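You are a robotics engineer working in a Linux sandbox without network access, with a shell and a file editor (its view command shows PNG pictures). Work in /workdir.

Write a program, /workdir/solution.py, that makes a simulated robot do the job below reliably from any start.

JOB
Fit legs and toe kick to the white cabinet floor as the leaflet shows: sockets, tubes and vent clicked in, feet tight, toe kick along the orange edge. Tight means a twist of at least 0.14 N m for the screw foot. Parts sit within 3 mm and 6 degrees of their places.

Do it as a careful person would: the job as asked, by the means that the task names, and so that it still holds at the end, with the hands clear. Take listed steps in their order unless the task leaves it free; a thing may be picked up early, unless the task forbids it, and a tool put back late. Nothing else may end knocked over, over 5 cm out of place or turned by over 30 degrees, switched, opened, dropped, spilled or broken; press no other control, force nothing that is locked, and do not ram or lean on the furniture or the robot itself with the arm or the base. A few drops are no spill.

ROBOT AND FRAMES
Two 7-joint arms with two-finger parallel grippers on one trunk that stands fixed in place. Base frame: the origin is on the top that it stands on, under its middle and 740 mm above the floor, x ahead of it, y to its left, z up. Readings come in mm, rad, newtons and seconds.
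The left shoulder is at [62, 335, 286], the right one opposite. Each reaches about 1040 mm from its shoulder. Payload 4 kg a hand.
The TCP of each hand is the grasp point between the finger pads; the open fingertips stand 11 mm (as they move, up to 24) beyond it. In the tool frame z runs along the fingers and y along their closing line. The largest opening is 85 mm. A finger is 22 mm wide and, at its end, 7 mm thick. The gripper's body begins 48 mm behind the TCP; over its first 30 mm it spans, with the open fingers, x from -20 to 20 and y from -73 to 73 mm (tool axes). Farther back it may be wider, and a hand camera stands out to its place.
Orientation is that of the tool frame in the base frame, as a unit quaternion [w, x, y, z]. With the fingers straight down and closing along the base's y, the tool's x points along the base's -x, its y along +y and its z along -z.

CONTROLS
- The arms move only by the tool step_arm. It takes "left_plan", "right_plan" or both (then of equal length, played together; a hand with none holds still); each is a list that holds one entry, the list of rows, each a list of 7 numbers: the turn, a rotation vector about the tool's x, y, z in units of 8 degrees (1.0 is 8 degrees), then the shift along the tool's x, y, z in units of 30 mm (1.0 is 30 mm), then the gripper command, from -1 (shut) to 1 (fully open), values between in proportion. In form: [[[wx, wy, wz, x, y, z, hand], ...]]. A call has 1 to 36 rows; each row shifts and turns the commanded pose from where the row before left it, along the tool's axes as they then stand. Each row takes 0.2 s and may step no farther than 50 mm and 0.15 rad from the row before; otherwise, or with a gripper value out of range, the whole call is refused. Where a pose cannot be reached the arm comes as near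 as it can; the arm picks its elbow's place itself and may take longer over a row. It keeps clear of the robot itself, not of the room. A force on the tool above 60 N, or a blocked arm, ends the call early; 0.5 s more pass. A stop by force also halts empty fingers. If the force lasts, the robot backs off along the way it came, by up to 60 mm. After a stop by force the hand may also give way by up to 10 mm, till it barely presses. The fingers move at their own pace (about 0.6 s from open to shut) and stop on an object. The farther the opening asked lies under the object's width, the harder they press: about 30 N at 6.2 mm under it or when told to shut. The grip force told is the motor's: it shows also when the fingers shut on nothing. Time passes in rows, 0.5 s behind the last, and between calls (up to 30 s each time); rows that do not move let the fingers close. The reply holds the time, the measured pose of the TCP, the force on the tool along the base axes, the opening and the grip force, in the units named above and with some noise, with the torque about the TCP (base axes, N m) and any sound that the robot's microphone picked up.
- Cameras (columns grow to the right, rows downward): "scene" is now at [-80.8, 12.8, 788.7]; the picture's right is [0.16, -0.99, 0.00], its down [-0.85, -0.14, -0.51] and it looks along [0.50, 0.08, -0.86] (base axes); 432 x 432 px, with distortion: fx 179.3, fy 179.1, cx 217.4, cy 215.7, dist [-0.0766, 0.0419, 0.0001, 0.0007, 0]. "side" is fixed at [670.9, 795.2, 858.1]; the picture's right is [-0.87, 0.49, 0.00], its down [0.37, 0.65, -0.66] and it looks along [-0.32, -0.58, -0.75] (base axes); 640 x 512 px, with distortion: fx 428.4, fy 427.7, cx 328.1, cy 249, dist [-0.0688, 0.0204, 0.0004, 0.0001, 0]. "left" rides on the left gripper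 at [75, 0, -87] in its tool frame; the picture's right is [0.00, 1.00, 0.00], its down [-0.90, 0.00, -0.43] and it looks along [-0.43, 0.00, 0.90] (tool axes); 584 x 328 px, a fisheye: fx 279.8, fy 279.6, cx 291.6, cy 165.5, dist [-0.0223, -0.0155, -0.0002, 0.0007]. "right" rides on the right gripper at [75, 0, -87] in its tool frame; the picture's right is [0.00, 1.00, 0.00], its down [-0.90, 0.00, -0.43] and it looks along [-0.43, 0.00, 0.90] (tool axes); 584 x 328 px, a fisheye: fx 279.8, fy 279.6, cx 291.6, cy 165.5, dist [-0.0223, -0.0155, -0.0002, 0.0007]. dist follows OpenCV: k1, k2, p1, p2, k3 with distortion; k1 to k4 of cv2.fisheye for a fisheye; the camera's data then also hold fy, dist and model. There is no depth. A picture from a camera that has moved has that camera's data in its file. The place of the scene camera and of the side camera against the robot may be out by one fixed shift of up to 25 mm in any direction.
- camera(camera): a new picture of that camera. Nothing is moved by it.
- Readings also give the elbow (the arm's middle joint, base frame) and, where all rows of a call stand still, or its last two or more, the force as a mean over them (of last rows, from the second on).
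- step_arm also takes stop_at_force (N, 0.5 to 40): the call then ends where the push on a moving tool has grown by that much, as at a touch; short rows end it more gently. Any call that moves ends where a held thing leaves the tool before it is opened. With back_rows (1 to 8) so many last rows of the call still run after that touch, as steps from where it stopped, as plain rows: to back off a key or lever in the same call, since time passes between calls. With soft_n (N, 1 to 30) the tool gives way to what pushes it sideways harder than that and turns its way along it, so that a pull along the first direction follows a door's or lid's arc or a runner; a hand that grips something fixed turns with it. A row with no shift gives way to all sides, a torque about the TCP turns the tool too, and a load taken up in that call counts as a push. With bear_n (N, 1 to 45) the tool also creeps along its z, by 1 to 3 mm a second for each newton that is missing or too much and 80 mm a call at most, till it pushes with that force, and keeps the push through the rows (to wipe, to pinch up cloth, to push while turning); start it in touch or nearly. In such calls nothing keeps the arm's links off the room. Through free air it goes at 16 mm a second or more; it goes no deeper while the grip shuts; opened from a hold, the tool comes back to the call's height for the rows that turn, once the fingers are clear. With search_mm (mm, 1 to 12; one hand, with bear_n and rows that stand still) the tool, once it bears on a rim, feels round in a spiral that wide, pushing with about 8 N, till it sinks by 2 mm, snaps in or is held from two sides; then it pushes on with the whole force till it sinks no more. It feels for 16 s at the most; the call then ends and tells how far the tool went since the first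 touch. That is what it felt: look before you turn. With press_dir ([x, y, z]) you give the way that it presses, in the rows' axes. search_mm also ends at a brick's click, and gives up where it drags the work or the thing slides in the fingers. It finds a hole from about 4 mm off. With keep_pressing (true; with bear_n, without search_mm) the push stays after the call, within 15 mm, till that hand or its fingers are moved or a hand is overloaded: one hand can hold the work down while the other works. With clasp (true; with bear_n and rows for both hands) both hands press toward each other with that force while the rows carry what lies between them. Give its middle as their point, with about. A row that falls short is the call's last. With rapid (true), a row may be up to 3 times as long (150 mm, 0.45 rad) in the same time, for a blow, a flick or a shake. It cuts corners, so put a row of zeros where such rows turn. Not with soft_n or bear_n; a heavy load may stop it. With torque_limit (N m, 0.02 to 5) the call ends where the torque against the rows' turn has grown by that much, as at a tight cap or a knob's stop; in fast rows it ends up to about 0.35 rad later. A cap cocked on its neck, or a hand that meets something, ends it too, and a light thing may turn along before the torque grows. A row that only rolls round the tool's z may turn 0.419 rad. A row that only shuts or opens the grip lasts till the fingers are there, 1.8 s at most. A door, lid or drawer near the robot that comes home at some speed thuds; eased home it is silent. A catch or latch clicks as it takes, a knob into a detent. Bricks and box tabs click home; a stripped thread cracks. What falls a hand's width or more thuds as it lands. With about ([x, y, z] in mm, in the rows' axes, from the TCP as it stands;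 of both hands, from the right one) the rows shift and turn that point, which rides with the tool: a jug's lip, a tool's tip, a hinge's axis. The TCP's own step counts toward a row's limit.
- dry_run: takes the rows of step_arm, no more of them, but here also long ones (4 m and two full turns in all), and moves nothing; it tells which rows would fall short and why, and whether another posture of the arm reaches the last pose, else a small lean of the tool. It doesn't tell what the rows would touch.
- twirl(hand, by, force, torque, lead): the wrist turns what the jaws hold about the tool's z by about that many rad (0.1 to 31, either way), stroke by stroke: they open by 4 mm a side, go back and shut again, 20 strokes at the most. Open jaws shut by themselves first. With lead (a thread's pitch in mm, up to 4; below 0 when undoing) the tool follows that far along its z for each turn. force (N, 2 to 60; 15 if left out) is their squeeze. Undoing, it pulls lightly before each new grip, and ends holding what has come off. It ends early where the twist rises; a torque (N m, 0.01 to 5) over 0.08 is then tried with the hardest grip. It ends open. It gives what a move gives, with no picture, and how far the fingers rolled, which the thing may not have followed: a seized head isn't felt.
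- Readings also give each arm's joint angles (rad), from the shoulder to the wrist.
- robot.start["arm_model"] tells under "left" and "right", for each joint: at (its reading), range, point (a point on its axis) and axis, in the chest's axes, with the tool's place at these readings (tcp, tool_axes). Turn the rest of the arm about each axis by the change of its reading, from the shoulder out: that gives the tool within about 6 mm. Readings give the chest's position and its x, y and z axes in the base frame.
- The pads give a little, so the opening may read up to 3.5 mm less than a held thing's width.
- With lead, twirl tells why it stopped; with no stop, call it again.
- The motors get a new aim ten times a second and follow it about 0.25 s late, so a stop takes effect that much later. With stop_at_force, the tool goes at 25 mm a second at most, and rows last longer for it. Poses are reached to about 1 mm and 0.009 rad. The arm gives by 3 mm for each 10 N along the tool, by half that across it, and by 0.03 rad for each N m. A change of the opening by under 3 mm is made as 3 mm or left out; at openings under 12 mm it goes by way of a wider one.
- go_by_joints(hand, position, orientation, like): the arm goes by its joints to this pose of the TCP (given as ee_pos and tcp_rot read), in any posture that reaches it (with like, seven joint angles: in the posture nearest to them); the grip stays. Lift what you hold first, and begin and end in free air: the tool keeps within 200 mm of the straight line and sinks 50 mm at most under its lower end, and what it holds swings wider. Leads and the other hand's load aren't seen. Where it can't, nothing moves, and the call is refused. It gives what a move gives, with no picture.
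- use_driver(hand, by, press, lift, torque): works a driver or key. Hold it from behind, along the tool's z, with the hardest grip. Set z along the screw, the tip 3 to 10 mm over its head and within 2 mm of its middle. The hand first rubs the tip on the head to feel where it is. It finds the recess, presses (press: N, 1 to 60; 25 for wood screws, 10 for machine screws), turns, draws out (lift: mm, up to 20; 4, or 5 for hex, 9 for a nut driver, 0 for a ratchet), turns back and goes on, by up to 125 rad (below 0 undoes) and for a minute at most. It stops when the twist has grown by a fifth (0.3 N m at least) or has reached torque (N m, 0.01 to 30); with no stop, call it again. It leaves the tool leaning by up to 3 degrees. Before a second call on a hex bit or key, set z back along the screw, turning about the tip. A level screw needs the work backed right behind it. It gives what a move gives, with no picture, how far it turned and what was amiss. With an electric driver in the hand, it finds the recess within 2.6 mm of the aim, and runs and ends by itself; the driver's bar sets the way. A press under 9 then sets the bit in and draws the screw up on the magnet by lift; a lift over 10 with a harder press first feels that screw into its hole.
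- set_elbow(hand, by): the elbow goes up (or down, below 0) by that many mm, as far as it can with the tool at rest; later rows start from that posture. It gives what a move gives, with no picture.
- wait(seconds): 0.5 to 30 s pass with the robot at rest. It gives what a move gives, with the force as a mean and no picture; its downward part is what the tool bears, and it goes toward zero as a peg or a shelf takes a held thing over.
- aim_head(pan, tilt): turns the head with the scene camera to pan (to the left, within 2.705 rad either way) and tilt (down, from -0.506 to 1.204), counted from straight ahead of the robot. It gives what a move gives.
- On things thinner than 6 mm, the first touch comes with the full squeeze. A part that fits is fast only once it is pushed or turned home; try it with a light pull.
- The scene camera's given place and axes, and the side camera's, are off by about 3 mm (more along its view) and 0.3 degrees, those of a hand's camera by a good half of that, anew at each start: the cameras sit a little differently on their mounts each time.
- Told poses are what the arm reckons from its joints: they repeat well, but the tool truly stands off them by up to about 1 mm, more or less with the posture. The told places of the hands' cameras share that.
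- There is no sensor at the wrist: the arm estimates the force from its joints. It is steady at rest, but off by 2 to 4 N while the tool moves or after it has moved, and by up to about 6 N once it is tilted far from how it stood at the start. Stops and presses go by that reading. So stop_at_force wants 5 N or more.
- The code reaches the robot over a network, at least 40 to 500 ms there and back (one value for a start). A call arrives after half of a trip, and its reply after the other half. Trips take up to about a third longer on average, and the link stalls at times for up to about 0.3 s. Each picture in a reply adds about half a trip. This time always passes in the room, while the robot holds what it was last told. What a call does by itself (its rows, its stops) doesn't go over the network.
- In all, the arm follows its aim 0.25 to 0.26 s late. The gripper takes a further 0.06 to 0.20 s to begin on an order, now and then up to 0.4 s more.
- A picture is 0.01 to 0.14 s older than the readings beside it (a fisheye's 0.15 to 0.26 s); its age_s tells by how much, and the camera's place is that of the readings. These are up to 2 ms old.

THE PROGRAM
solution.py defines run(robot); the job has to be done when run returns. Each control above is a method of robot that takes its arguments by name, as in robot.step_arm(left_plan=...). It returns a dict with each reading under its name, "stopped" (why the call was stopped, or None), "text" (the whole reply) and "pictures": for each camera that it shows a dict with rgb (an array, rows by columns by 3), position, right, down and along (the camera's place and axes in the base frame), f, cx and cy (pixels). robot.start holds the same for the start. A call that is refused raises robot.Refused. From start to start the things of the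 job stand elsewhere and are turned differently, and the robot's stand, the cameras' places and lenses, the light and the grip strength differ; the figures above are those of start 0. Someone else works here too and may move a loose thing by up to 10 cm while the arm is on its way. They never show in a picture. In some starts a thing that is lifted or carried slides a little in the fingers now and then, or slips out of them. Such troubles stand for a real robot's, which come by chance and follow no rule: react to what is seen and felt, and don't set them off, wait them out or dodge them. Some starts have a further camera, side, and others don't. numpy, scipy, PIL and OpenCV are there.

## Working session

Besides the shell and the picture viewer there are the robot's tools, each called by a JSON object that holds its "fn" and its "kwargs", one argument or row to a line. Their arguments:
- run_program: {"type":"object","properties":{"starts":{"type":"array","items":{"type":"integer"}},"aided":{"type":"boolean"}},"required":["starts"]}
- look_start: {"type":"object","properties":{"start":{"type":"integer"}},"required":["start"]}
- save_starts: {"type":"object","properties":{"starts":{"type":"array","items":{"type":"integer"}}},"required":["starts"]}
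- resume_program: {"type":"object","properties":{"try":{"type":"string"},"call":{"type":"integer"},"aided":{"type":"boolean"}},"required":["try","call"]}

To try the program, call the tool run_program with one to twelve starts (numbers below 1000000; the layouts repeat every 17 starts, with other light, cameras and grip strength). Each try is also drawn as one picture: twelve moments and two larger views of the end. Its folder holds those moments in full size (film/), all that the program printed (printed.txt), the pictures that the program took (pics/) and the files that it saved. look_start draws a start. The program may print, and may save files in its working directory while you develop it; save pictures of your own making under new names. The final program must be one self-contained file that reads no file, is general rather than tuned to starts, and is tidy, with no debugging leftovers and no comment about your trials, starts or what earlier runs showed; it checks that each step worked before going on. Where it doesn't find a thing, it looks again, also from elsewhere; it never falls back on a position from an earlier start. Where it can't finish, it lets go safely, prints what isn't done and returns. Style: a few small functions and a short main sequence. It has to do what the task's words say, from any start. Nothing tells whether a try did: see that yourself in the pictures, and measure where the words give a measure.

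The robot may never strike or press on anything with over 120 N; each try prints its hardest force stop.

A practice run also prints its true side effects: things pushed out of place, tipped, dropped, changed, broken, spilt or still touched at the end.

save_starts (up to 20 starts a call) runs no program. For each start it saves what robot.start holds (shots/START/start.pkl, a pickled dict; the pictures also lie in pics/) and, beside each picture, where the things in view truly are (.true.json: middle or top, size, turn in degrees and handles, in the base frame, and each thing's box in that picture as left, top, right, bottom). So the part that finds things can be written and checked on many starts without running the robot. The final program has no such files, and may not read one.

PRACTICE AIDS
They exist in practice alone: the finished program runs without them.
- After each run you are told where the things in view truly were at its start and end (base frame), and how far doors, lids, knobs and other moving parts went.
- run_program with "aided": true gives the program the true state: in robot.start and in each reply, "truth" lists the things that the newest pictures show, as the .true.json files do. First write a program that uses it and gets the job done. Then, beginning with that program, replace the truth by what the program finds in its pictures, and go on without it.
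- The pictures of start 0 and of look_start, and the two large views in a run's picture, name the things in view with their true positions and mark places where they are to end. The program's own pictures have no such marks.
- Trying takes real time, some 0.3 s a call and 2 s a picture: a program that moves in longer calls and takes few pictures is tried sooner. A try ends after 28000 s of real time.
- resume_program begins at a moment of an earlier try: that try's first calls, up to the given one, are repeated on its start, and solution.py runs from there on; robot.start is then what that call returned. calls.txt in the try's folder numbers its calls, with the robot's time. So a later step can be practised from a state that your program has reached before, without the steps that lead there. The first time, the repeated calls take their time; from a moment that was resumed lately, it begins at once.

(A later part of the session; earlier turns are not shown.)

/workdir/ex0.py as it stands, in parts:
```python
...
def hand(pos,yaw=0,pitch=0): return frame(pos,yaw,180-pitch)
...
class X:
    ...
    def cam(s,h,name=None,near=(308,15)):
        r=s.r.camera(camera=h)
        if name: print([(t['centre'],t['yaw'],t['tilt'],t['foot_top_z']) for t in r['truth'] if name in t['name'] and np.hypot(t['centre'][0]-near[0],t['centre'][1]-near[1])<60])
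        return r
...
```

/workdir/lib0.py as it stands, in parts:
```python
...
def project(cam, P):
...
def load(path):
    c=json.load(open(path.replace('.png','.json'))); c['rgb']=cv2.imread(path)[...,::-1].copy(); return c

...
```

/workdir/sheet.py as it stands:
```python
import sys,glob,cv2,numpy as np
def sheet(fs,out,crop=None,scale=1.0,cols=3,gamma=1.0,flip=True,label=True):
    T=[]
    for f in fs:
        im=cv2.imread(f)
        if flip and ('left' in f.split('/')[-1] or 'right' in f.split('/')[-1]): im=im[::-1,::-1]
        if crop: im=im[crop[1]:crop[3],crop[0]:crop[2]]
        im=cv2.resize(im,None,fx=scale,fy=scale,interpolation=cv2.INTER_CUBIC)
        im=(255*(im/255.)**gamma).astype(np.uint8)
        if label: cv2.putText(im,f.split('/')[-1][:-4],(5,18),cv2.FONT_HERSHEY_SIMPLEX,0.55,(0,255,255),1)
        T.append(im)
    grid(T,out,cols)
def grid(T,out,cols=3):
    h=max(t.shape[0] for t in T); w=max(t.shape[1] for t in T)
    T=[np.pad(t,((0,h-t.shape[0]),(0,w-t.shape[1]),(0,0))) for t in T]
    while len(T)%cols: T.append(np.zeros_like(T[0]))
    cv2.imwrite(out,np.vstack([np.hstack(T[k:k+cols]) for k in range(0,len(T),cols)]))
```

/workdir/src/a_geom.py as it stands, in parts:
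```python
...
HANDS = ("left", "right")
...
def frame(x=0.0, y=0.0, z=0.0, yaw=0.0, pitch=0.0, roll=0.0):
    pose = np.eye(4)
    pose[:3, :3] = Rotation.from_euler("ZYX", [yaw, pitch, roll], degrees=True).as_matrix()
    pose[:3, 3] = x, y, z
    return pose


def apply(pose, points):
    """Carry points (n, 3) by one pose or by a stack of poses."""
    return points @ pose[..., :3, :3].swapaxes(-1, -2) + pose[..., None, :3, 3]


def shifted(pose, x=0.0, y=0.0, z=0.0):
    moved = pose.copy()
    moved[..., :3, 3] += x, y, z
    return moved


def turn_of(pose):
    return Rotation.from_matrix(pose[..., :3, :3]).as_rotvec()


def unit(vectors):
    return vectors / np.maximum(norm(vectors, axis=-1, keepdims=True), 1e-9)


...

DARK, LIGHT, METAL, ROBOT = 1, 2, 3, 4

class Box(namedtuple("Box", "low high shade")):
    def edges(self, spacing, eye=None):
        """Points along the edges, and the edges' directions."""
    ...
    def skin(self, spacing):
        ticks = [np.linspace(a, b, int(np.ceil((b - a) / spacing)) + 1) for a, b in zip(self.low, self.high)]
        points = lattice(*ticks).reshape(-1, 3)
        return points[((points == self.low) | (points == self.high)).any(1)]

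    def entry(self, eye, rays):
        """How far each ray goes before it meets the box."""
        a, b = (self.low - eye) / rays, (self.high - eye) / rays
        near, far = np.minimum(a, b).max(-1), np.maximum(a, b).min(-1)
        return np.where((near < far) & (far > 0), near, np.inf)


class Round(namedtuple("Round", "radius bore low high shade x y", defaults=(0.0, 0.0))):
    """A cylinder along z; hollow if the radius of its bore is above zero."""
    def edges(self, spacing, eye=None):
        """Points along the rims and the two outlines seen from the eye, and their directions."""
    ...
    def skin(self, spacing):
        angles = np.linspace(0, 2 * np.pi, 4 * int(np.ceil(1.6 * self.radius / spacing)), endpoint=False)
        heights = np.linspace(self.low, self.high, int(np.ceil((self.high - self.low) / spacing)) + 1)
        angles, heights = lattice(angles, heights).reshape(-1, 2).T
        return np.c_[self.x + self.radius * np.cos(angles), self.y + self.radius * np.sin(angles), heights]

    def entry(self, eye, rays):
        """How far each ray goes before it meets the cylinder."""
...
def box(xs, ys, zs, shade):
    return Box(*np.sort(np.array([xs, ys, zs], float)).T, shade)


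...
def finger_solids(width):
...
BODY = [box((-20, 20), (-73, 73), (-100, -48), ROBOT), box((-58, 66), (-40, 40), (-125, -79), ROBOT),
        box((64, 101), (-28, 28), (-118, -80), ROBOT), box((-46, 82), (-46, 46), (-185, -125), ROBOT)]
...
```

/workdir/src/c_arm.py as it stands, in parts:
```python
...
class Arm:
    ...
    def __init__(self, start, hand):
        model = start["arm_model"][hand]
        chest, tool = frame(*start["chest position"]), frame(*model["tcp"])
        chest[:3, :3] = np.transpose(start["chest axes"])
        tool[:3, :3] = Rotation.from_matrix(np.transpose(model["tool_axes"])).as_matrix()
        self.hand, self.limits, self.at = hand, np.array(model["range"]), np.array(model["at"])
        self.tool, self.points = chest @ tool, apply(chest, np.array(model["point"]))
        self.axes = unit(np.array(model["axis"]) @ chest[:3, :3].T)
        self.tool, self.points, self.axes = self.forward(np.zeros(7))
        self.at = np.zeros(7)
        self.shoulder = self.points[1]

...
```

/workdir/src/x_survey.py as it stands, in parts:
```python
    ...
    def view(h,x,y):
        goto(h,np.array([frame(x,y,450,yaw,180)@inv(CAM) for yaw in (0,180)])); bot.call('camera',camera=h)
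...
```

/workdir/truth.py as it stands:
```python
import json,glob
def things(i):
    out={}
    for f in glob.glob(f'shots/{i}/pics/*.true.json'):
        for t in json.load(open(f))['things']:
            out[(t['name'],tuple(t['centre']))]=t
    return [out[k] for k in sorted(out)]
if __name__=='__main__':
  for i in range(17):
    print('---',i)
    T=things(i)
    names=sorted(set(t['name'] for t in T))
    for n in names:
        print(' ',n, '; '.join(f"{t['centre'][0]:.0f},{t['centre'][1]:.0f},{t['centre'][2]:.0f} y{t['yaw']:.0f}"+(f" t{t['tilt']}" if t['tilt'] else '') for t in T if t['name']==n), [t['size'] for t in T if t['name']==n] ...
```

View /workdir/v/a.png

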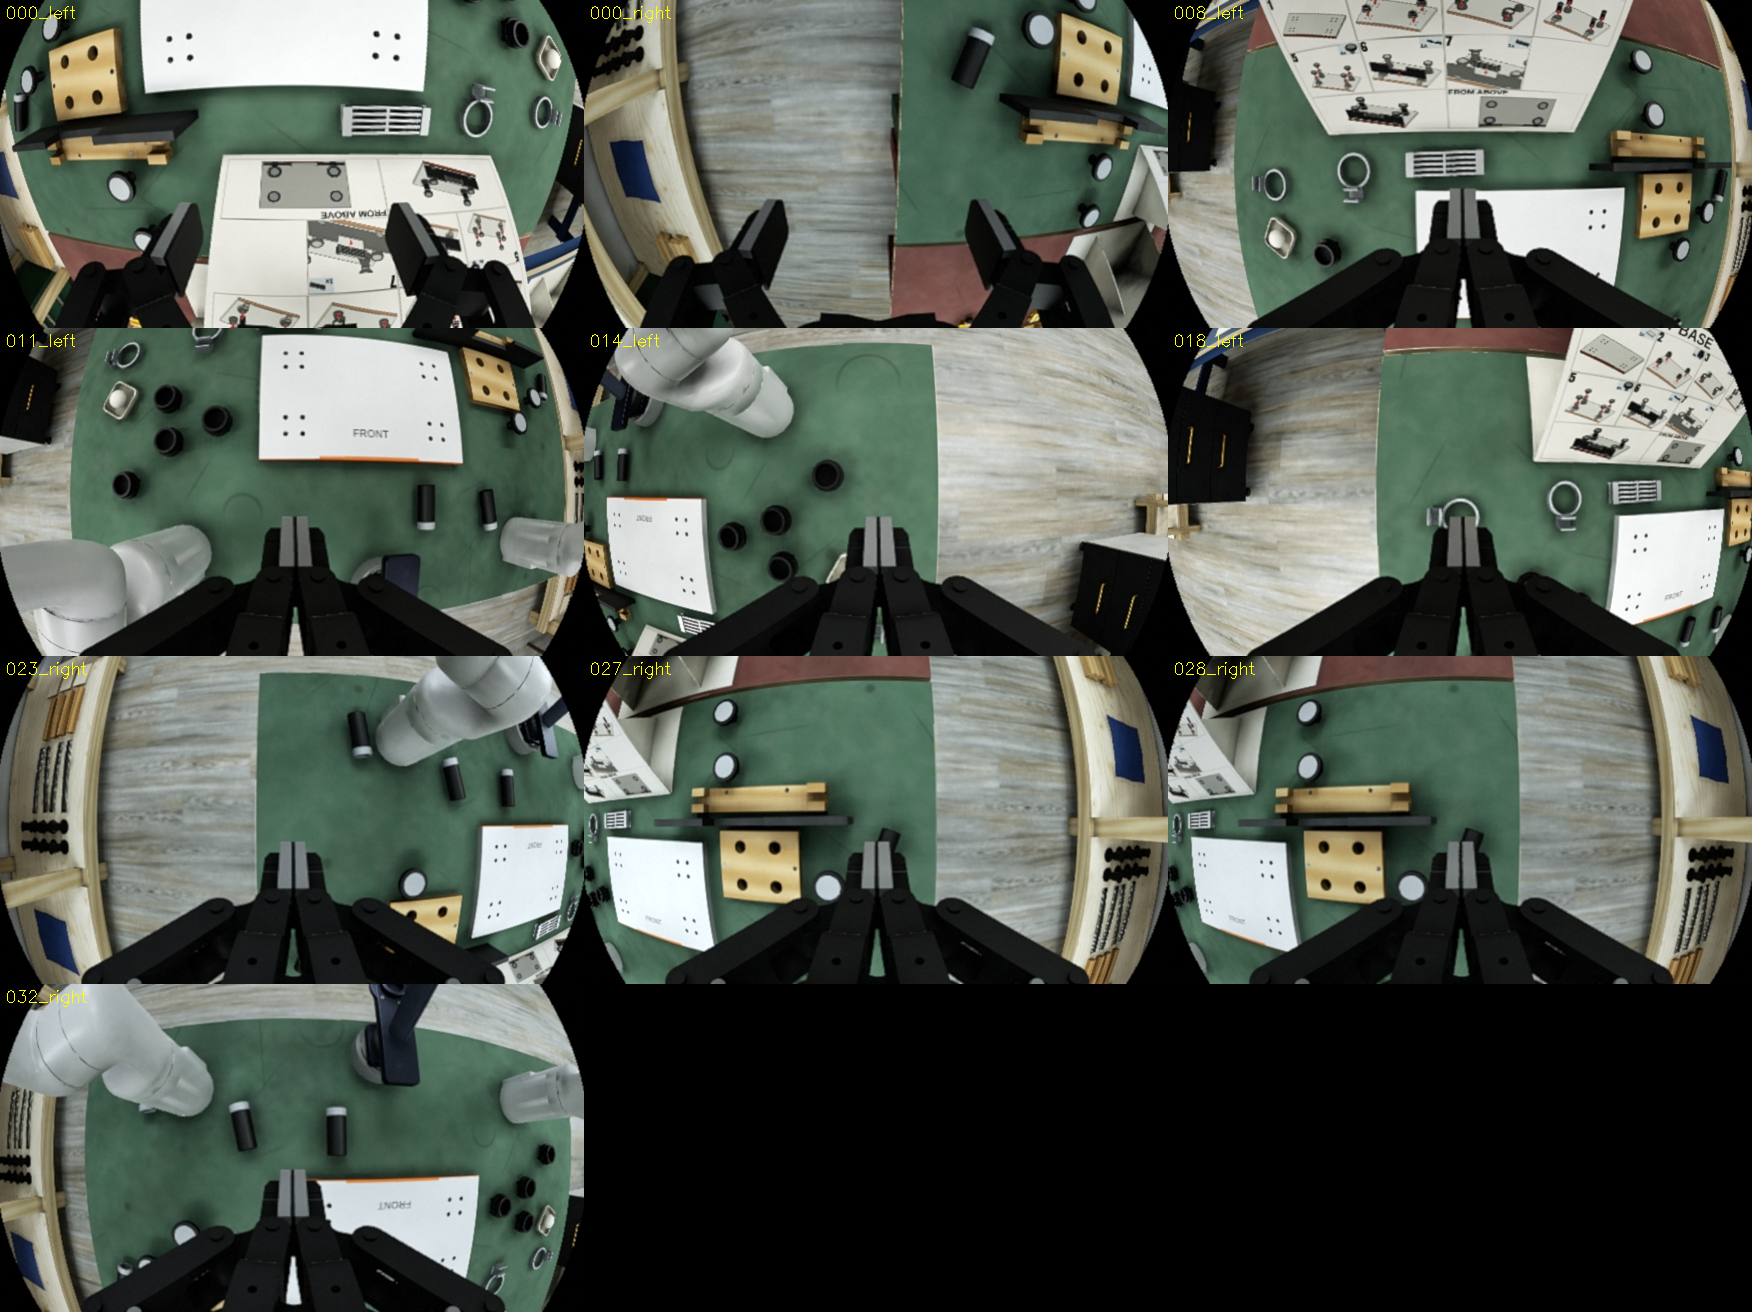

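```bash
cd /workdir && python3 - <<'E'
import pickle,numpy as np,cv2,glob
from lib0 import *
from truth import things
for i in range(17):
    s=pickle.load(open(f'shots/{i}/start.pkl','rb')); out=[]
    P=[t for t in things(i) if t['name']=='cabinet floor'][0]['centre']
    for c in ('left','right','scene'):
        v=s['pictures'][c]; im=v['rgb'].astype(float)
        g=(im[...,1]>1.12*im[...,0])&(im[...,1]>1.05*im[...,2])&(im[...,1]>30)
        w=[]
        if c!='right':
            uv=project(v,np.array([[P[0]+60,P[1],18]]))[0].round().astype(int)
            if 3<uv[1]<im.shape[0]-3: w=im[uv[1]-2:uv[1]+3,uv[0]-2:uv[0]+3].mean((0,1)).astype(int)
        out.append(f"{c[0]} {np.median(im[g],0).astype(int)} {w}")
    print(i,' | '.join(out))
E
ls runs/00[2-9]*/pics/*.png runs/010*/pics/*.png | grep -v 000_ | sed 's/runs.//;s/.pics//;s/.png//' | tr '\n' ' '
```

```text
0 l [70 92 73] [238 239 237] | r [ 76 101  83] [] | s [72 94 76] [232 233 235]
1 l [72 96 79] [231 232 230] | r [71 98 84] [] | s [ 87 113  96] [254 254 254]
2 l [115 152 131] [253 253 254] | r [ 79 103  86] [] | s [ 81 110  95] [244 254 254]
3 l [65 87 73] [223 223 225] | r [73 96 84] [] | s [ 95 126 107] [254 254 254]
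4 l [ 90 120 103] [254 254 254] | r [66 91 78] [] | s [ 95 125 108] [254 254 254]
5 l [69 92 81] [] | r [ 84 109  95] [] | s [70 95 81] [232 233 234]
6 l [ 76 105  84] [244 246 245] | r [66 96 79] [] | s [56 86 71] [208 229 236]
7 l [59 85 76] [] | r [72 99 86] [] | s [ 86 115  99] [244 247 251]
8 l [ 91 117  96] [254 251 251] | r [ 82 107  87] [] | s [67 87 71] [216 212 211]
9 l [ 74 102  87] [236 239 244] | r [ 83 108  88] [] | s [ 72 100  83] [237 241 241]
10 l [64 87 68] [] | r [54 77 61] [] | s [61 83 65] [215 215 211]
11 l [ 86 114  99] [251 251 252] | r [ 88 121 107] [] | s [ 80 110  98] [241 250 254]
12 l [ 98 132 104] [254 254 254] | r [105 136 108] [] | s [101 128 100] [254 254 254]
13 l [ 71 105  99] [224 235 242] | r [48 66 60] [] | s [ 78 114 108] [241 251 254]
14 l [ 75 103  88] [] | r [ 78 101  83] [] | s [ 74 103  90] [226 233 239]
15 l [70 92 76] [] | r [ 80 101  83] [] | s [74 95 82] [241 235 239]
16 l [ 74 103  86] [198 201 199] | r [ 75 106  90] [] | s [ 94 133 115] [254 254 254]
002_start0/003_left 002_start0/006_left 002_start0/008_left 002_start0/010_left 002_start0/013_left 002_start0/015_left 002_start0/017_left 002_start0/020_left 002_start0/022_left 002_start0/025_left 003_start0/004_left 003_start0/006_left 003_start0/009_left 003_start0/011_left 003_start0/014_left 003_start0/017_left 003_start0/020_left 003_start0/022_left 003_start0/026_left 003_start0/028_left 003_start0/032_right 003_start0/035_right 003_start0/037_right 003_start0/040_right 003_start0/043_right 003_start0/046_right 003_start0/049_right 004_start0/008_left 004_start0/013_left 004_start0/018_right 004_start0/020_right 004_start0/023_right 004_start0/025_right 004_start0/028_right 004_start0/030_right 004_start0/033_right 004_start0/035_right 004_start0/038_right 005_start7/003_left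 005_start7/006_left 005_start7/008_left 005_start7/010_left 005_start7/014_left 005_start7/019_left 005_start7/027_left 005_start7/032_left 005_start7/037_right 005_start7/042_right 005_start7/045_right 005_start7/047_right 007_start0/007_left 007_start0/017_left 008_start0/018_left 008_start0/022_right 008_start0/027_right 008_start0/033_right 008_start0/037_right 009_start0/038_right 009_start0/042_left 009_start0/047_left 009_start0/058_left 009_start0/062_right 009_start0/067_right 009_start0/069_left 009_start0/075_right 009_start0/076_left 009_start0/080_left 009_start0/091_left 010_start0/043_left 010_start10/041_left 010_start3/042_left 010_start4/042_left 
```

```bash
cd /workdir/src && cat > b_parts.py <<'E'

# ---------------------------------------------------------------- the parts

@dataclass(eq=False)
class Kind:
    """A sort of part, drawn as it stands when fitted, with z up and its lowest point at z = 0."""
    name: str
    solids: list
    leans: list                                 # (pitch, roll) of each way that it can rest
    symmetry: int = 1                           # equal looks in a full turn about z; 0 for a round part
    pinches: list = field(default_factory=list)

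    @cached_property
    def points(self):
        return np.vstack([solid.skin(5) for solid in self.solids])

    @cached_property
    def middle(self):
        return (self.points.min(0) + self.points.max(0)) / 2

    @cached_property
    def rests(self):
        """Its resting poses on the plane z = 0, with its middle over the origin."""
        rests = [frame(pitch=pitch, roll=roll) @ frame(*-self.middle) for pitch, roll in self.leans]
        return [shifted(rest, z=-apply(rest, self.points)[:, 2].min()) for rest in rests]

    def yaws(self, rest, step):
        """The headings that look different in this resting pose."""
        if abs(rest[2, 2]) < 0.99:
            return np.arange(0, 360, step)
        return np.arange(0, 360 / self.symmetry, step) if self.symmetry else [0]

    def cast(self, eye, rays):
        """The depth and shade that rays from the eye meet, all in the part's frame."""
        depths = np.array([solid.entry(eye, rays + 1e-9) for solid in self.solids])
        depth = depths.min(0)
        return depth, np.where(depth < np.inf, np.array([solid.shade for solid in self.solids])[depths.argmin(0)], 0)


@dataclass(eq=False)
class Thing:
    kind: Kind
    pose: np.ndarray

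    @property
    def middle(self):
        return apply(self.pose, self.kind.middle[None])[0]


SIGNS = list(product((-1, 1), repeat=2))
LEGS = [(59.0 * x, 125.0 * y) for x, y in SIGNS]
PEGS = [(13.5 * x, 13.5 * y) for x, y in SIGNS]
PANEL_TOP = 18.0

PANEL = Kind("cabinet floor", [box((-113, 113), (-180, 180), (0, PANEL_TOP), WHITE)]
             + [Round(3.75, 0, 17, PANEL_TOP + 0.01, DARK, x + a, y + b) for x, y in LEGS for a, b in PEGS],
             [(0, 0)], 2)
SOCKET = Kind("socket", [Round(24, 0, 11, 19, DARK), Round(21, 15.7, 19, 37, DARK)]
              + [Round(3, 0, 0, 11, DARK, *peg) for peg in PEGS], [(0, 0), (95, 0), (180, 0)], 0)
CLIP = Kind("clip", [Round(28.5, 24.5, 0, 12, LIGHT), box((27.5, 31.5), (-13, 13), (0, 28), LIGHT),
                     box((31.5, 44), (-13, 13), (0, 3), LIGHT), box((44, 47), (-13, 13), (0, 22), LIGHT),
                     box((45, 50), (-13, 13), (22, 28), LIGHT)], [(0, 0)])
TUBE = Kind("tube", [Round(15, 11, 0, 63, DARK), Round(15.5, 9.7, 63, 75, LIGHT), Round(11, 0, 60, 74, DARK)],
            [(0, 0), (90, 0), (180, 0)], 0)
FOOT = Kind("foot", [Round(8.5, 0, 0, 31, DARK), Round(24.5, 0, 31, 42, DARK), Round(19.5, 0, 42, 43, LIGHT)],
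            [(0, 0), (62, 0), (180, 0)], 0)
BOARD = Kind("toe kick", [box((-6, 6), (-175, 175), (0, 50), DARK)]
             + [box((-6, 6), (54.5 * y, 175 * y), (50, 88), DARK) for y in (-1, 1)], [(0, 0)], 2)
VENT = Kind("vent", [box((-6, 6), (-54.5, 54.5), (0, 36), METAL)]
            + [box((6 * x, 9.5 * x), (48.5 * y, 60.5 * y), (0, 38), METAL) for x, y in SIGNS],
            [(0, 0), (90, 0)], 2)

E
sed -i 's/^DARK, LIGHT, METAL, ROBOT = 1, 2, 3, 4/DARK, LIGHT, METAL, WHITE, ROBOT = 1, 2, 3, 4, 5/' a_geom.py
cat > d_vision.py <<'E'

# ---------------------------------------------------------------- seeing

MAST = [box((-132, 66), (-34, 34), (70, 108), ROBOT), Round(46, 0, 0, 75, ROBOT)] + [
    box((-40 - 0.235 * z, 20 - 0.235 * z), (-28, 28), (108 + z, 148 + z), ROBOT) for z in range(0, 400, 40)]


def ramp(values, zero, one):
    return np.clip((values - zero) / (one - zero), 0, 1)


class View:
    """A picture from a hand's fisheye camera."""

    def __init__(self, picture, hand, hidden):
        """hidden: clouds of points, each round a convex piece of the robot."""
        self.hand, self.picture, self.hidden = hand, picture, hidden
        self.pose = frame(*picture["position"])
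        self.pose[:3, :3] = np.transpose([picture["right"], picture["down"], picture["along"]])
        self.pose[:3, :3] = Rotation.from_matrix(self.pose[:3, :3]).as_matrix()
        red, green, blue = cv2.split(picture["rgb"].astype(np.float32))
        tint = green - (red + blue) / 2
        table = (tint > 0.12 * green) & (green > np.maximum(blue, 40))
        level, cast = (np.median(green[table]), np.median(tint[table])) if table.sum() > 2000 else (100.0, 20.0)
        self.level, self.tint, self.warmth = green / level, tint / cast, (red - blue) / level

    @property
    def eye(self):
        return self.pose[:3, 3]

    def project(self, points):
        x, y, z = np.moveaxis((points - self.eye) @ self.pose[:3, :3], -1, 0)
        radius = np.hypot(x, y) + 1e-9
        angle = np.minimum(np.arctan2(radius, z), 1.45)
        scale = angle * np.polyval([*self.picture["dist"][::-1], 1], angle ** 2) / radius
        lens = self.picture
        return np.stack([lens["f"] * x * scale + lens["cx"], lens["fy"] * y * scale + lens["cy"]], -1)

    def covered(self, clouds):
        mask = np.zeros(self.level.shape, np.uint8)
        for cloud in clouds:
            ahead = cloud[unit(cloud - self.eye) @ self.pose[:3, 2] > 0.15]
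            if len(ahead) > 2:
                cv2.fillConvexPoly(mask, cv2.convexHull(np.round(self.project(ahead)).astype(np.int32)), 1)
        return mask

    @cached_property
    def free(self):
        """1 where the picture shows the room, 0 at its rim and where the robot is in the way."""
        rows, columns = np.indices(self.level.shape)
        inside = np.hypot(columns - self.picture["cx"], rows - self.picture["cy"]) < 0.96 * self.picture["f"]
        return (inside & (cv2.dilate(self.covered(self.hidden), np.ones((5, 5))) == 0)).astype(np.float32)

    def classes(self, panel):
        """How far each pixel is ground (table or cabinet floor), dark or light, and whether it counts."""
        ground = ramp(self.tint / np.maximum(self.level, 0.05), 0.35, 0.65) * ramp(self.level, 0.28, 0.45)
        if panel is not None:
            top = np.zeros(self.level.shape, np.uint8)
            rim = [(113 * np.clip(2 * np.cos(a), -1, 1), 180 * np.clip(2 * np.sin(a), -1, 1), PANEL_TOP)
                   for a in np.radians(range(0, 360, 5))]
            cv2.fillPoly(top, [np.round(self.project(apply(panel, np.array(rim)))).astype(np.int32)], 1)
            seen = top * self.free > 0
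            if seen.sum() > 500:
                ground = np.maximum(ground, top * ramp(self.level / np.percentile(self.level[seen], 70), 0.8, 0.9))
        rest = (1 - ground) * ramp(abs(self.warmth) / np.maximum(self.level, 0.5), 0.45, 0.25)
        light = ramp(self.level, 0.65, 0.95)
        return (np.dstack([ground, rest * (1 - light), rest * light, np.ones_like(light)]) * self.free[..., None]
                ).astype(np.float32)


def sample(image, pixels):
    return cv2.remap(image, pixels.astype(np.float32), None, cv2.INTER_LINEAR)


def outline(view, kind, pose):
    """Points of the part at which the view should show an edge, ways across it, and which side is lighter."""
    eye = apply(inv(pose), view.eye[None])[0]
    spacing = norm(eye - kind.middle) / 70
    points, ways = (np.vstack(some) for some in zip(*(solid.edges(spacing, eye) for solid in kind.solids)))
    across = unit(np.cross(ways, points - eye))
    before, after = (kind.cast(eye, unit(points + 0.15 * side * across - eye))[1] for side in (-1, 1))
    brightness = np.array([np.nan, 0, 1, np.nan, 2])
    rising = np.nan_to_num(np.sign(brightness[after] - brightness[before]))
    rising += (before * after == 0) * np.isin(before + after, (DARK, WHITE)) * np.where(
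        (before == DARK) | (after == WHITE), 1, -1)
    shown = (before != after) & (sample(view.free, view.project(apply(pose, points))[None])[0] > 0.99)
    return points[shown], across[shown], rising[shown]


def edge_profiles(view, kind, place, values, offsets):
    """Edge strength across each point of the outline, and how each value moves those points, in pixels."""
    pose = place(view, values)
    points, across, rising = outline(view, kind, pose)
    if not len(points):
        return np.zeros((0, len(offsets))), np.zeros((0, len(values)))
    pixels = view.project(apply(pose, points))
    normals = unit(view.project(apply(pose, points + 0.1 * across)) - pixels)
    moves = [((view.project(apply(place(view, values + 0.01 * step), points)) - pixels) * normals).sum(1) / 0.01
             for step in np.eye(len(values))]
    along, sideways = pixels[:, None] + offsets[:, None] * normals[:, None], normals[:, None, ::-1] * [1, -1]
    level, tint = (sum(sample(image, along + 0.7 * normals[:, None] + side * sideways)
                       - sample(image, along - 0.7 * normals[:, None] + side * sideways) for side in (-1, 0, 1)) / 3
                   for image in (view.level, view.tint))
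    strength = np.where(rising[:, None], np.maximum(rising[:, None] * level, 0), np.hypot(level, 0.4 * tint))
    return strength * (sample(view.free, along) > 0.99), np.transpose(moves)


def fit(views, kind, place, spread, start=None):
    """Lay the part's outline on the edges in the views.

    place(view, values) gives its pose; spread tells how far from zero each value may well be.
    Returns the values, the share of the outline that lies on edges, and the values' uncertainty.
    """
    spread = np.array(spread, float)
    values = np.zeros(len(spread)) if start is None else np.array(start, float)
    random = np.random.default_rng(0)
    for stage in range(4):
        span = 6 if stage or start is not None else 40
        offsets = np.arange(-span, span + 0.1, 0.5)
        strength, moves = map(np.vstack, zip(*(edge_profiles(view, kind, place, values, offsets) for view in views)))
        if len(moves) < 12:
            return values, 0.0, spread
        change = np.zeros(len(values))
        for scale in (1.0, 0.4, 0.15) if span > 6 else ():
            tries = change + scale * spread * random.normal(size=(1500, len(values))) * (np.arange(1500)[:, None] > 0)
            blurred = cv2.GaussianBlur(strength, (0, 1), 1 + 2 * scale)
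            columns = np.clip(np.round(2 * (tries @ moves.T + span)).astype(int), 0, len(offsets) - 1)
            merit = (blurred / (blurred + 0.15))[np.arange(len(moves)), columns].mean(1)
            change = tries[np.argmax(merit - 0.008 * ((tries / spread) ** 2).sum(1))]
        for window in (2.0, 1.5, 1.2, 1.0, 1.0, 1.0, 1.0, 1.0):
            nearby = np.exp(-0.5 * ((offsets - (moves @ change)[:, None]) / window) ** 2)
            energy = (nearby * strength ** 2).sum(1) + 1e-9
            found = (nearby * strength ** 2) @ offsets / energy
            trust = energy / (energy + 0.02 * nearby.sum(1)) / (1 + ((found - moves @ change) / (0.5 * window)) ** 2)
            stiffness = moves.T @ (trust[:, None] * moves) + np.diag(spread ** -2.0)
            change = np.linalg.solve(stiffness, moves.T @ (trust * found) - values / spread ** 2)
        values = values + change
    return values, float((trust > 0.3).mean()), np.sqrt(np.diag(inv(stiffness)))


def fit_resting(views, thing, spread=(3, 3, 5)):
    """The thing's pose slid and turned on its support to suit the views, and how well it then suits them."""
    middle, pose = thing.middle, thing.pose
    turns = len(thing.kind.yaws(pose, 30)) > 1

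    def place(view, values):
        return frame(*middle + [values[0], values[1], 0], yaw=values[2] * turns) @ frame(*-middle) @ pose

    values, share, _ = fit(views, thing.kind, place, spread)
    return place(None, values), share

E
cat > /workdir/dev.py <<'E'
import os,json,glob,re,sys,pickle,numpy as np,cv2
src=''.join(open(f).read() for f in sorted(glob.glob('/workdir/src/[a-h]_*.py')))
open('/workdir/core.py','w').write(src)
from core import *
np.set_printoptions(precision=2,suppress=True,linewidth=170)
CAM=np.eye(4); CAM[:3,:3]=np.array([[0,1,0],[-0.9034,0,-0.4288],[-0.4288,0,0.9034]]).T; CAM[:3,3]=75,0,-87
def loadview(f,width=85):
    c=json.load(open(f[:-4]+'.json')); c['rgb']=cv2.imread(f)[...,::-1].copy()
    v=View(c,'left' if 'left' in f else 'right',[]); v.tool=v.pose@inv(CAM); v.name=f
    v.hidden=[apply(v.tool,s.skin(8)) for s in finger_solids(width)+BODY[:1]]+[s.skin(20) for s in MAST]+[Round(50,0,0,345,5,60,y).skin(30) for y in (-330,330)]
    return v
def overlay(v,items,half=None,scale=4,gamma=0.7,mask=True,centre=None,dots=True):
    im=(255*(v.picture['rgb'][...,::-1]/255.)**gamma).astype(np.uint8)
    k,p=items[0]; uv=v.project(apply(p,k.points)); c=(uv.min(0)+uv.max(0))/2 if centre is None else np.array(centre)
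    if half is None: half=int(np.ptp(uv,axis=0).max()/2+12); scale=200/half
    M=np.array([[scale,0,scale*(half-c[0])],[0,scale,scale*(half-c[1])]]); n=int(2*half*scale)
    o=cv2.warpAffine(im,M,(n,n),flags=cv2.INTER_CUBIC)
    if mask:
        m=cv2.warpAffine(v.free,M,(n,n)); cs,_=cv2.findContours((m>0.5).astype(np.uint8),cv2.RETR_LIST,cv2.CHAIN_APPROX_NONE); cv2.drawContours(o,cs,-1,(255,128,0),1)
    for k,p in items if dots else []:
        pts=outline(v,k,p)[0]
        for u in v.project(apply(p,pts))@M[:,:2].T+M[:,2]: cv2.circle(o,(int(round(u[0]*16)),int(round(u[1]*16))),20,(0,0,255),-1,cv2.LINE_AA,4)
    return o
def label(o,t): cv2.putText(o,t,(3,14),cv2.FONT_HERSHEY_SIMPLEX,0.45,(0,255,255),1); return o
from sheet import grid
KN={'cabinet floor':PANEL,'leg socket':SOCKET,'toe kick clip':CLIP,'leg tube':TUBE,'screw foot':FOOT,'toe kick board':BOARD}
def truething(t):
    k=KN.get(t['name'],VENT); x,y,z=t['centre']; yaw=t['yaw']; z0=t['foot_top_z'][0]; h=t['foot_top_z'][1]-z0
    if k is TUBE: r=k.rests[1 if h<40 else 0]
    elif k is VENT: r=k.rests[1 if h<30 else 0]
    else: r=k.rests[0]
    return Thing(k,frame(x,y,z0,yaw+{PANEL:90,BOARD:90,VENT:90,CLIP:-90}.get(k,0))@r)
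def truths(i):
    from truth import things
    return [truething(t) for t in things(i)]
E
cd /workdir && python3 - <<'E'
from dev import *
import time
T=truths(0)
V=[loadview(f) for f in sorted(glob.glob('runs/00[234]_start0/pics/*t.png')) if '000_' not in f]
tiles=[]
for k in (CLIP,FOOT,TUBE,SOCKET):
    c=[]
    for t in T:
        if t.kind is k:
            for v in V:
                d=norm(t.middle-v.eye); uv=v.project(apply(t.pose,k.points))
                if d<330 and sample(v.free,uv[None]).mean()>0.97: c.append((d,v,t))
    c.sort(key=lambda a:a[0]); print(k.name,[(int(d),v.name[5:8]+v.name[-13:-4],int(np.degrees(np.arccos((v.eye-t.middle)[2]/d)))) for d,v,t in c[:12]])
    for d,v,t in c[:4]:
        t0=time.time(); p,sh=fit_resting([v],t)
        tiles.append(label(overlay(v,[(k,p)]),'%.2f %s %.2fs'%(sh,Thing(k,p).middle[:2]-t.middle[:2],time.time()-t0)))
grid(tiles,'v/a.png',4)
E
```

```text
clip [(169, '003/014_left', 34), (170, '003/011_left', 34), (171, '003/009_left', 1), (225, '003/022_left', 47), (271, '003/011_left', 59)]
foot [(170, '003035_right', 38), (171, '003032_right', 1), (181, '003035_right', 42), (198, '003032_right', 30), (218, '003037_right', 41), (236, '003040_right', 51)]
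tube [(169, '003043_right', 27), (169, '003037_right', 1), (176, '003040_right', 28), (177, '003040_right', 29), (198, '003040_right', 38), (208, '003037_right', 35), (248, '003032_right', 44)]
socket [(168, '003/006_left', 25), (170, '003/004_left', 1), (231, '003/028_left', 42)]
```

View /workdir/v/a.png

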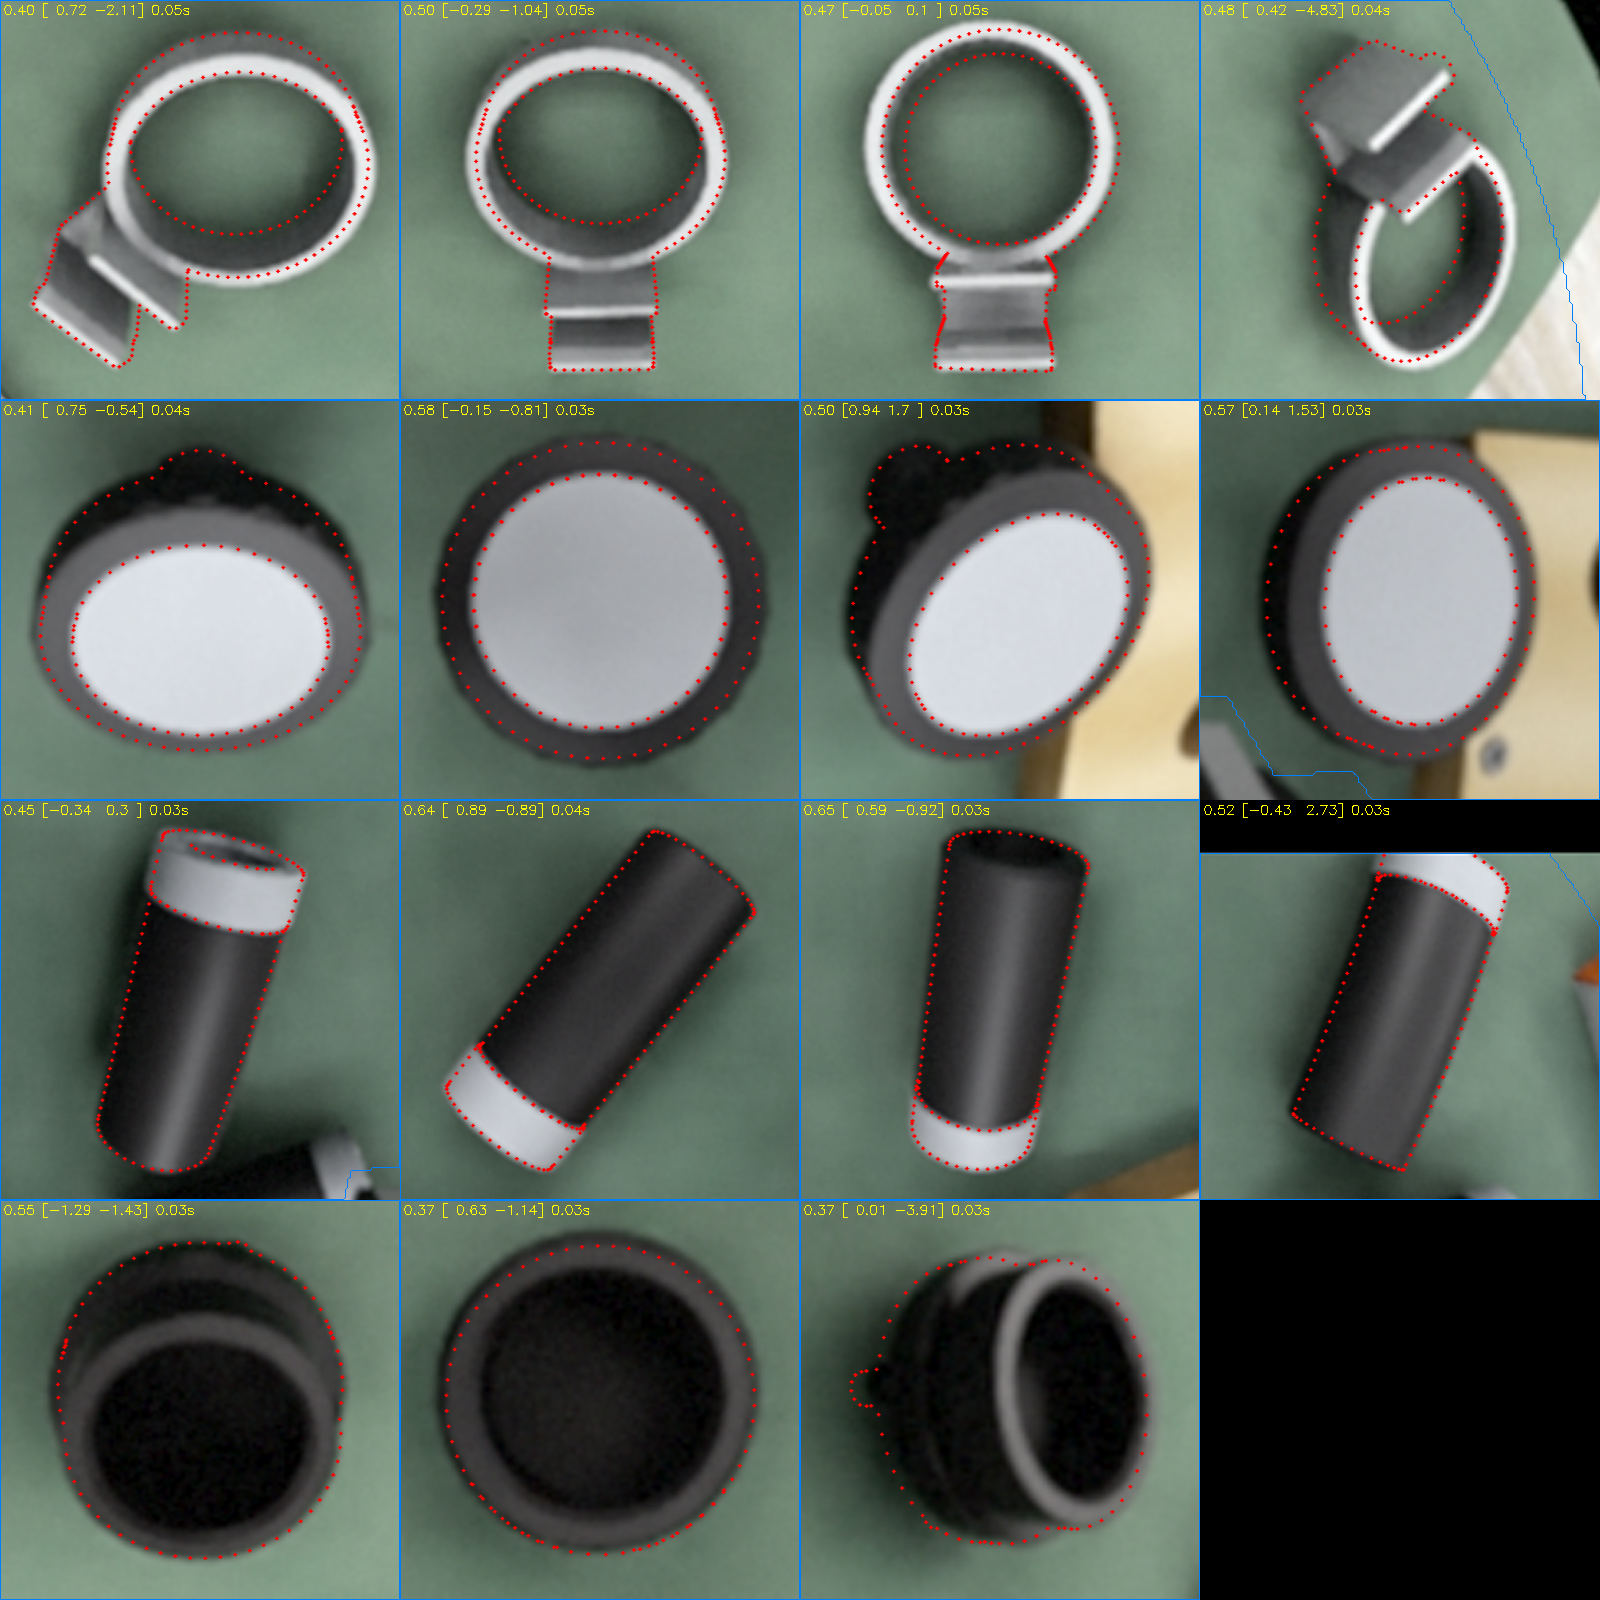

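```bash
cd /workdir/src && python3 - <<'E'
s=open('d_vision.py').read()
a=s.index('def outline('); b=s.index('def fit(')
s=s[:a]+'''def expected_level(view, kind, pose, points):
    """How bright the view should be in line with these points of the part's frame; the table is 1."""
    eye = apply(inv(pose), view.eye[None])[0]
    rays = unit(points - eye + np.array([[0, 0, 0], [0.013, 0.007, 0], [0, 0.005, 0.011], [-0.004, 0.012, -0.006]])[:, None])
    depths, shades = kind.cast(eye, rays)
    hits = rays * np.minimum(depths, 1e4)[..., None]
    normals = np.linalg.svd((hits - hits.mean(0)).swapaxes(0, 1))[2][:, 2]
    upward = ramp(-np.sign((normals * rays[0]).sum(1)) * (normals @ pose[2, :3]), 0.1, 0.9)
    side, top = np.transpose([LEVELS[shade] for shade in shades[0]])
    backdrop = 1 + 1.3 * sample(view.on_panel, view.project(apply(pose, points))[None])[0]
    return np.where(shades[0], side + upward * (top - side), backdrop)


def outline(view, kind, pose):
    """Points of the part at which the view should show an edge, ways across it, and the step in brightness."""
    eye = apply(inv(pose), view.eye[None])[0]
    spacing = norm(eye - kind.middle) / 70
    points, ways = (np.vstack(some) for some in zip(*(solid.edges(spacing, eye) for solid in kind.solids)))
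    across = unit(np.cross(ways, points - eye))
    before, after = (expected_level(view, kind, pose, points + 0.15 * side * across) for side in (-1, 1))
    shown = (abs(np.log(after / before)) > 0.5) & (sample(view.free, view.project(apply(pose, points))[None])[0] > 0.99)
    return points[shown], across[shown], (after - before)[shown]


def edge_profiles(view, kind, place, values, offsets):
    """Edge strength across each point of the outline, and how each value moves those points, in pixels."""
    pose = place(view, values)
    points, across, steps = outline(view, kind, pose)
    if not len(points):
        return np.zeros((0, len(offsets))), np.zeros((0, len(values)))
    pixels = view.project(apply(pose, points))
    normals = unit(view.project(apply(pose, points + 0.1 * across)) - pixels)
    moves = [((view.project(apply(place(view, values + 0.01 * step), points)) - pixels) * normals).sum(1) / 0.01
             for step in np.eye(len(values))]
    normals = normals[:, None]
    line, sideways = pixels[:, None] + offsets[:, None] * normals, normals[..., ::-1] * [1, -1]
    rise = sum(way * sample(view.level, line + 0.7 * way * normals + side * sideways)
               for way, side in product((-1, 1), (-1, 0, 1))) / 3
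    strength = np.maximum(rise * np.sign(steps)[:, None], 0) / (abs(steps)[:, None] + 0.15)
    return strength * (sample(view.free, line) > 0.99), np.transpose(moves)


'''+s[b:]
s=s.replace('''def ramp(''','''LEVELS = {0: (1, 1), DARK: (0.15, 0.5), LIGHT: (0.7, 2.0), METAL: (0.7, 2.0), WHITE: (1.5, 2.4)}  # side, top


def ramp(''')
a=s.index('    def classes(');b=s.index('def sample(')
s=s[:a]+'''    @cached_property
    def on_panel(self):
        """1 where the cabinet floor's top lies in the picture."""
        return self.covered([] if self.panel is None else [apply(self.panel, PANEL_FACE)]).astype(np.float32)

    @cached_property
    def classes(self):
        """How far each pixel is ground (table or cabinet floor), dark or light, and whether it counts."""
        ground = ramp(self.tint / np.maximum(self.level, 0.05), 0.35, 0.65) * ramp(self.level, 0.28, 0.45)
        seen = self.on_panel * self.free > 0
        if seen.sum() > 500:
            ground = np.maximum(ground, seen * ramp(self.level / np.percentile(self.level[seen], 70), 0.8, 0.9))
        rest = (1 - ground) * ramp(abs(self.warmth) / np.maximum(self.level, 0.5), 0.45, 0.25)
        light = ramp(self.level, 0.65, 0.95)
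        classes = np.dstack([ground, rest * (1 - light), rest * light, np.ones_like(light)])
        return (classes * self.free[..., None]).astype(np.float32)


'''+s[b:]
s=s.replace("def __init__(self, picture, hand, hidden):","def __init__(self, picture, hand, hidden, panel=None):").replace("self.hand, self.picture, self.hidden = hand, picture, hidden","self.hand, self.picture, self.hidden, self.panel = hand, picture, hidden, panel")
s=s.replace("energy / (energy + 0.02 * nearby.sum(1))","energy / (energy + 0.012 * nearby.sum(1))").replace("blurred + 0.15","blurred + 0.12")
s+='''
def calibrate(views, panel):
    """The cabinet floor's pose, and for each hand the shift and turn that its camera's told pose needs."""
    def correction(hand, values):
        x, y, z, *angles = values[3:].reshape(2, 6)[HANDS.index(hand)]
        return frame(x, y, z, *angles)

    def place(view, values):
        pose = panel @ frame(values[0], values[1], 0, values[2])
        return pose if view is None else view.pose @ inv(correction(view.hand, values)) @ inv(view.pose) @ pose

    values, _, _ = fit(views, PANEL, place, [3, 3, 1] + 2 * [2, 2, 2, 0.25, 0.25, 0.25], np.zeros(15))
    return place(None, values), {hand: correction(hand, values) for hand in HANDS}

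'''
open('d_vision.py','w').write(s)
s=open('b_parts.py').read()
s=s.replace("SOCKET = Kind","PANEL_FACE = box((-113, 113), (-180, 180), (PANEL_TOP, PANEL_TOP), WHITE).skin(30)\nSOCKET = Kind",1)
open('b_parts.py','w').write(s)
E
cd /workdir && cat > t_cal.py <<'E'
from dev import *
T=truths(0); P=[t for t in T if t.kind is PANEL][0]
def desc(C): return np.r_[C[:3,3],np.degrees(turn_of(C))]
def near(V,t,d=520): return [v for v in V if norm(v.eye-t.middle)<d and sample(v.free,v.project(apply(t.pose,t.kind.points))[None]).mean()>0.3]
V1=[loadview(f) for f in sorted(glob.glob('runs/00[234]_start0/pics/*t.png')) if '000_' not in f]
V2=[loadview(f,0) for f in sorted(glob.glob('runs/011_start0/pics/*t.png')) if '000_' not in f]
if __name__=='__main__':
  for V in (V1,V2,V1+V2):
    V=near(V,P,600); p,sh=fit_resting(V,P,(3,3,1)); p,C=calibrate(V,p)
    print(len(V),[v.hand[0] for v in V].count('l'),sh,desc(p),desc(C['left']),desc(C['right']))
  pickle.dump(C,open('v/cal0.pkl','wb'))
  for v in V: v.pose=v.pose@C[v.hand]
  for v in V:
    q,sh=fit_resting([v],Thing(PANEL,p),(2,2,.5)); print(v.name[5:8]+v.name[-13:-4],int(norm(v.eye-P.middle)),'%.2f'%sh,desc(inv(p)@q)[[0,1,5]],end=' | ')
E
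time python3 t_cal.py
```

```text
15 4 0.7485281749369218 [351.54 146.24  -0.     0.     0.     7.59] [-0.6   0.34  1.11 -0.28  0.22  0.04] [ 0.24  1.28  2.43  0.06 -0.1  -0.08]
5 4 0.7691521961184883 [350.92 146.65   0.     0.     0.     7.56] [ 1.84  1.71  2.28 -0.05  0.07  0.1 ] [ 0.47 -0.14  0.86  0.05 -0.12  0.04]
20 8 0.6425578831312018 [351.19 146.87   0.     0.     0.     7.59] [ 0.04  0.29  1.35 -0.21  0.23  0.06] [ 0.78  0.7   2.36 -0.04 -0.1  -0.14]
003/006_left 335 1.00 [-0.35  0.2  -0.16] | 003/026_left 309 1.00 [0.04 0.04 0.  ] | 003/028_left 223 1.00 [-0.1  -0.11 -0.15] | 003043_right 331 1.00 [0.33 0.08 0.04] | 003049_right 462 1.00 [-0.3  -0.94  0.13] | 004/013_left 324 0.90 [-0.12 -0.02  0.03] | 004018_right 554 0.72 [ 0.05 -0.59  0.04] | 004020_right 366 0.98 [ 0.16  0.35 -0.05] | 004023_right 404 0.68 [ 0.07 -0.12  0.08] | 004025_right 357 0.95 [-0.31 -0.11  0.02] | 004028_right 357 0.99 [-0.07  0.17  0.02] | 004030_right 357 0.99 [-0.02  0.14  0.02] | 004033_right 357 0.99 [-0.04  0.03  0.02] | 004035_right 357 0.99 [-0.06  0.03  0.02] | 004038_right 357 0.97 [-0.04  0.11  0.01] | 011/008_left 459 1.00 [-0.23 -0.25  0.01] | 011/011_left 478 1.00 [0.42 0.57 0.08] | 011/014_left 596 1.00 [-0.28 -0.85  0.  ] | 011/018_left 567 1.00 [-1.01 -1.42 -0.01] | 011031_right 561 1.00 [ 0.22 -0.26  0.25] | 
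real	0m9.006s
user	0m10.086s
sys	0m0.593s
```

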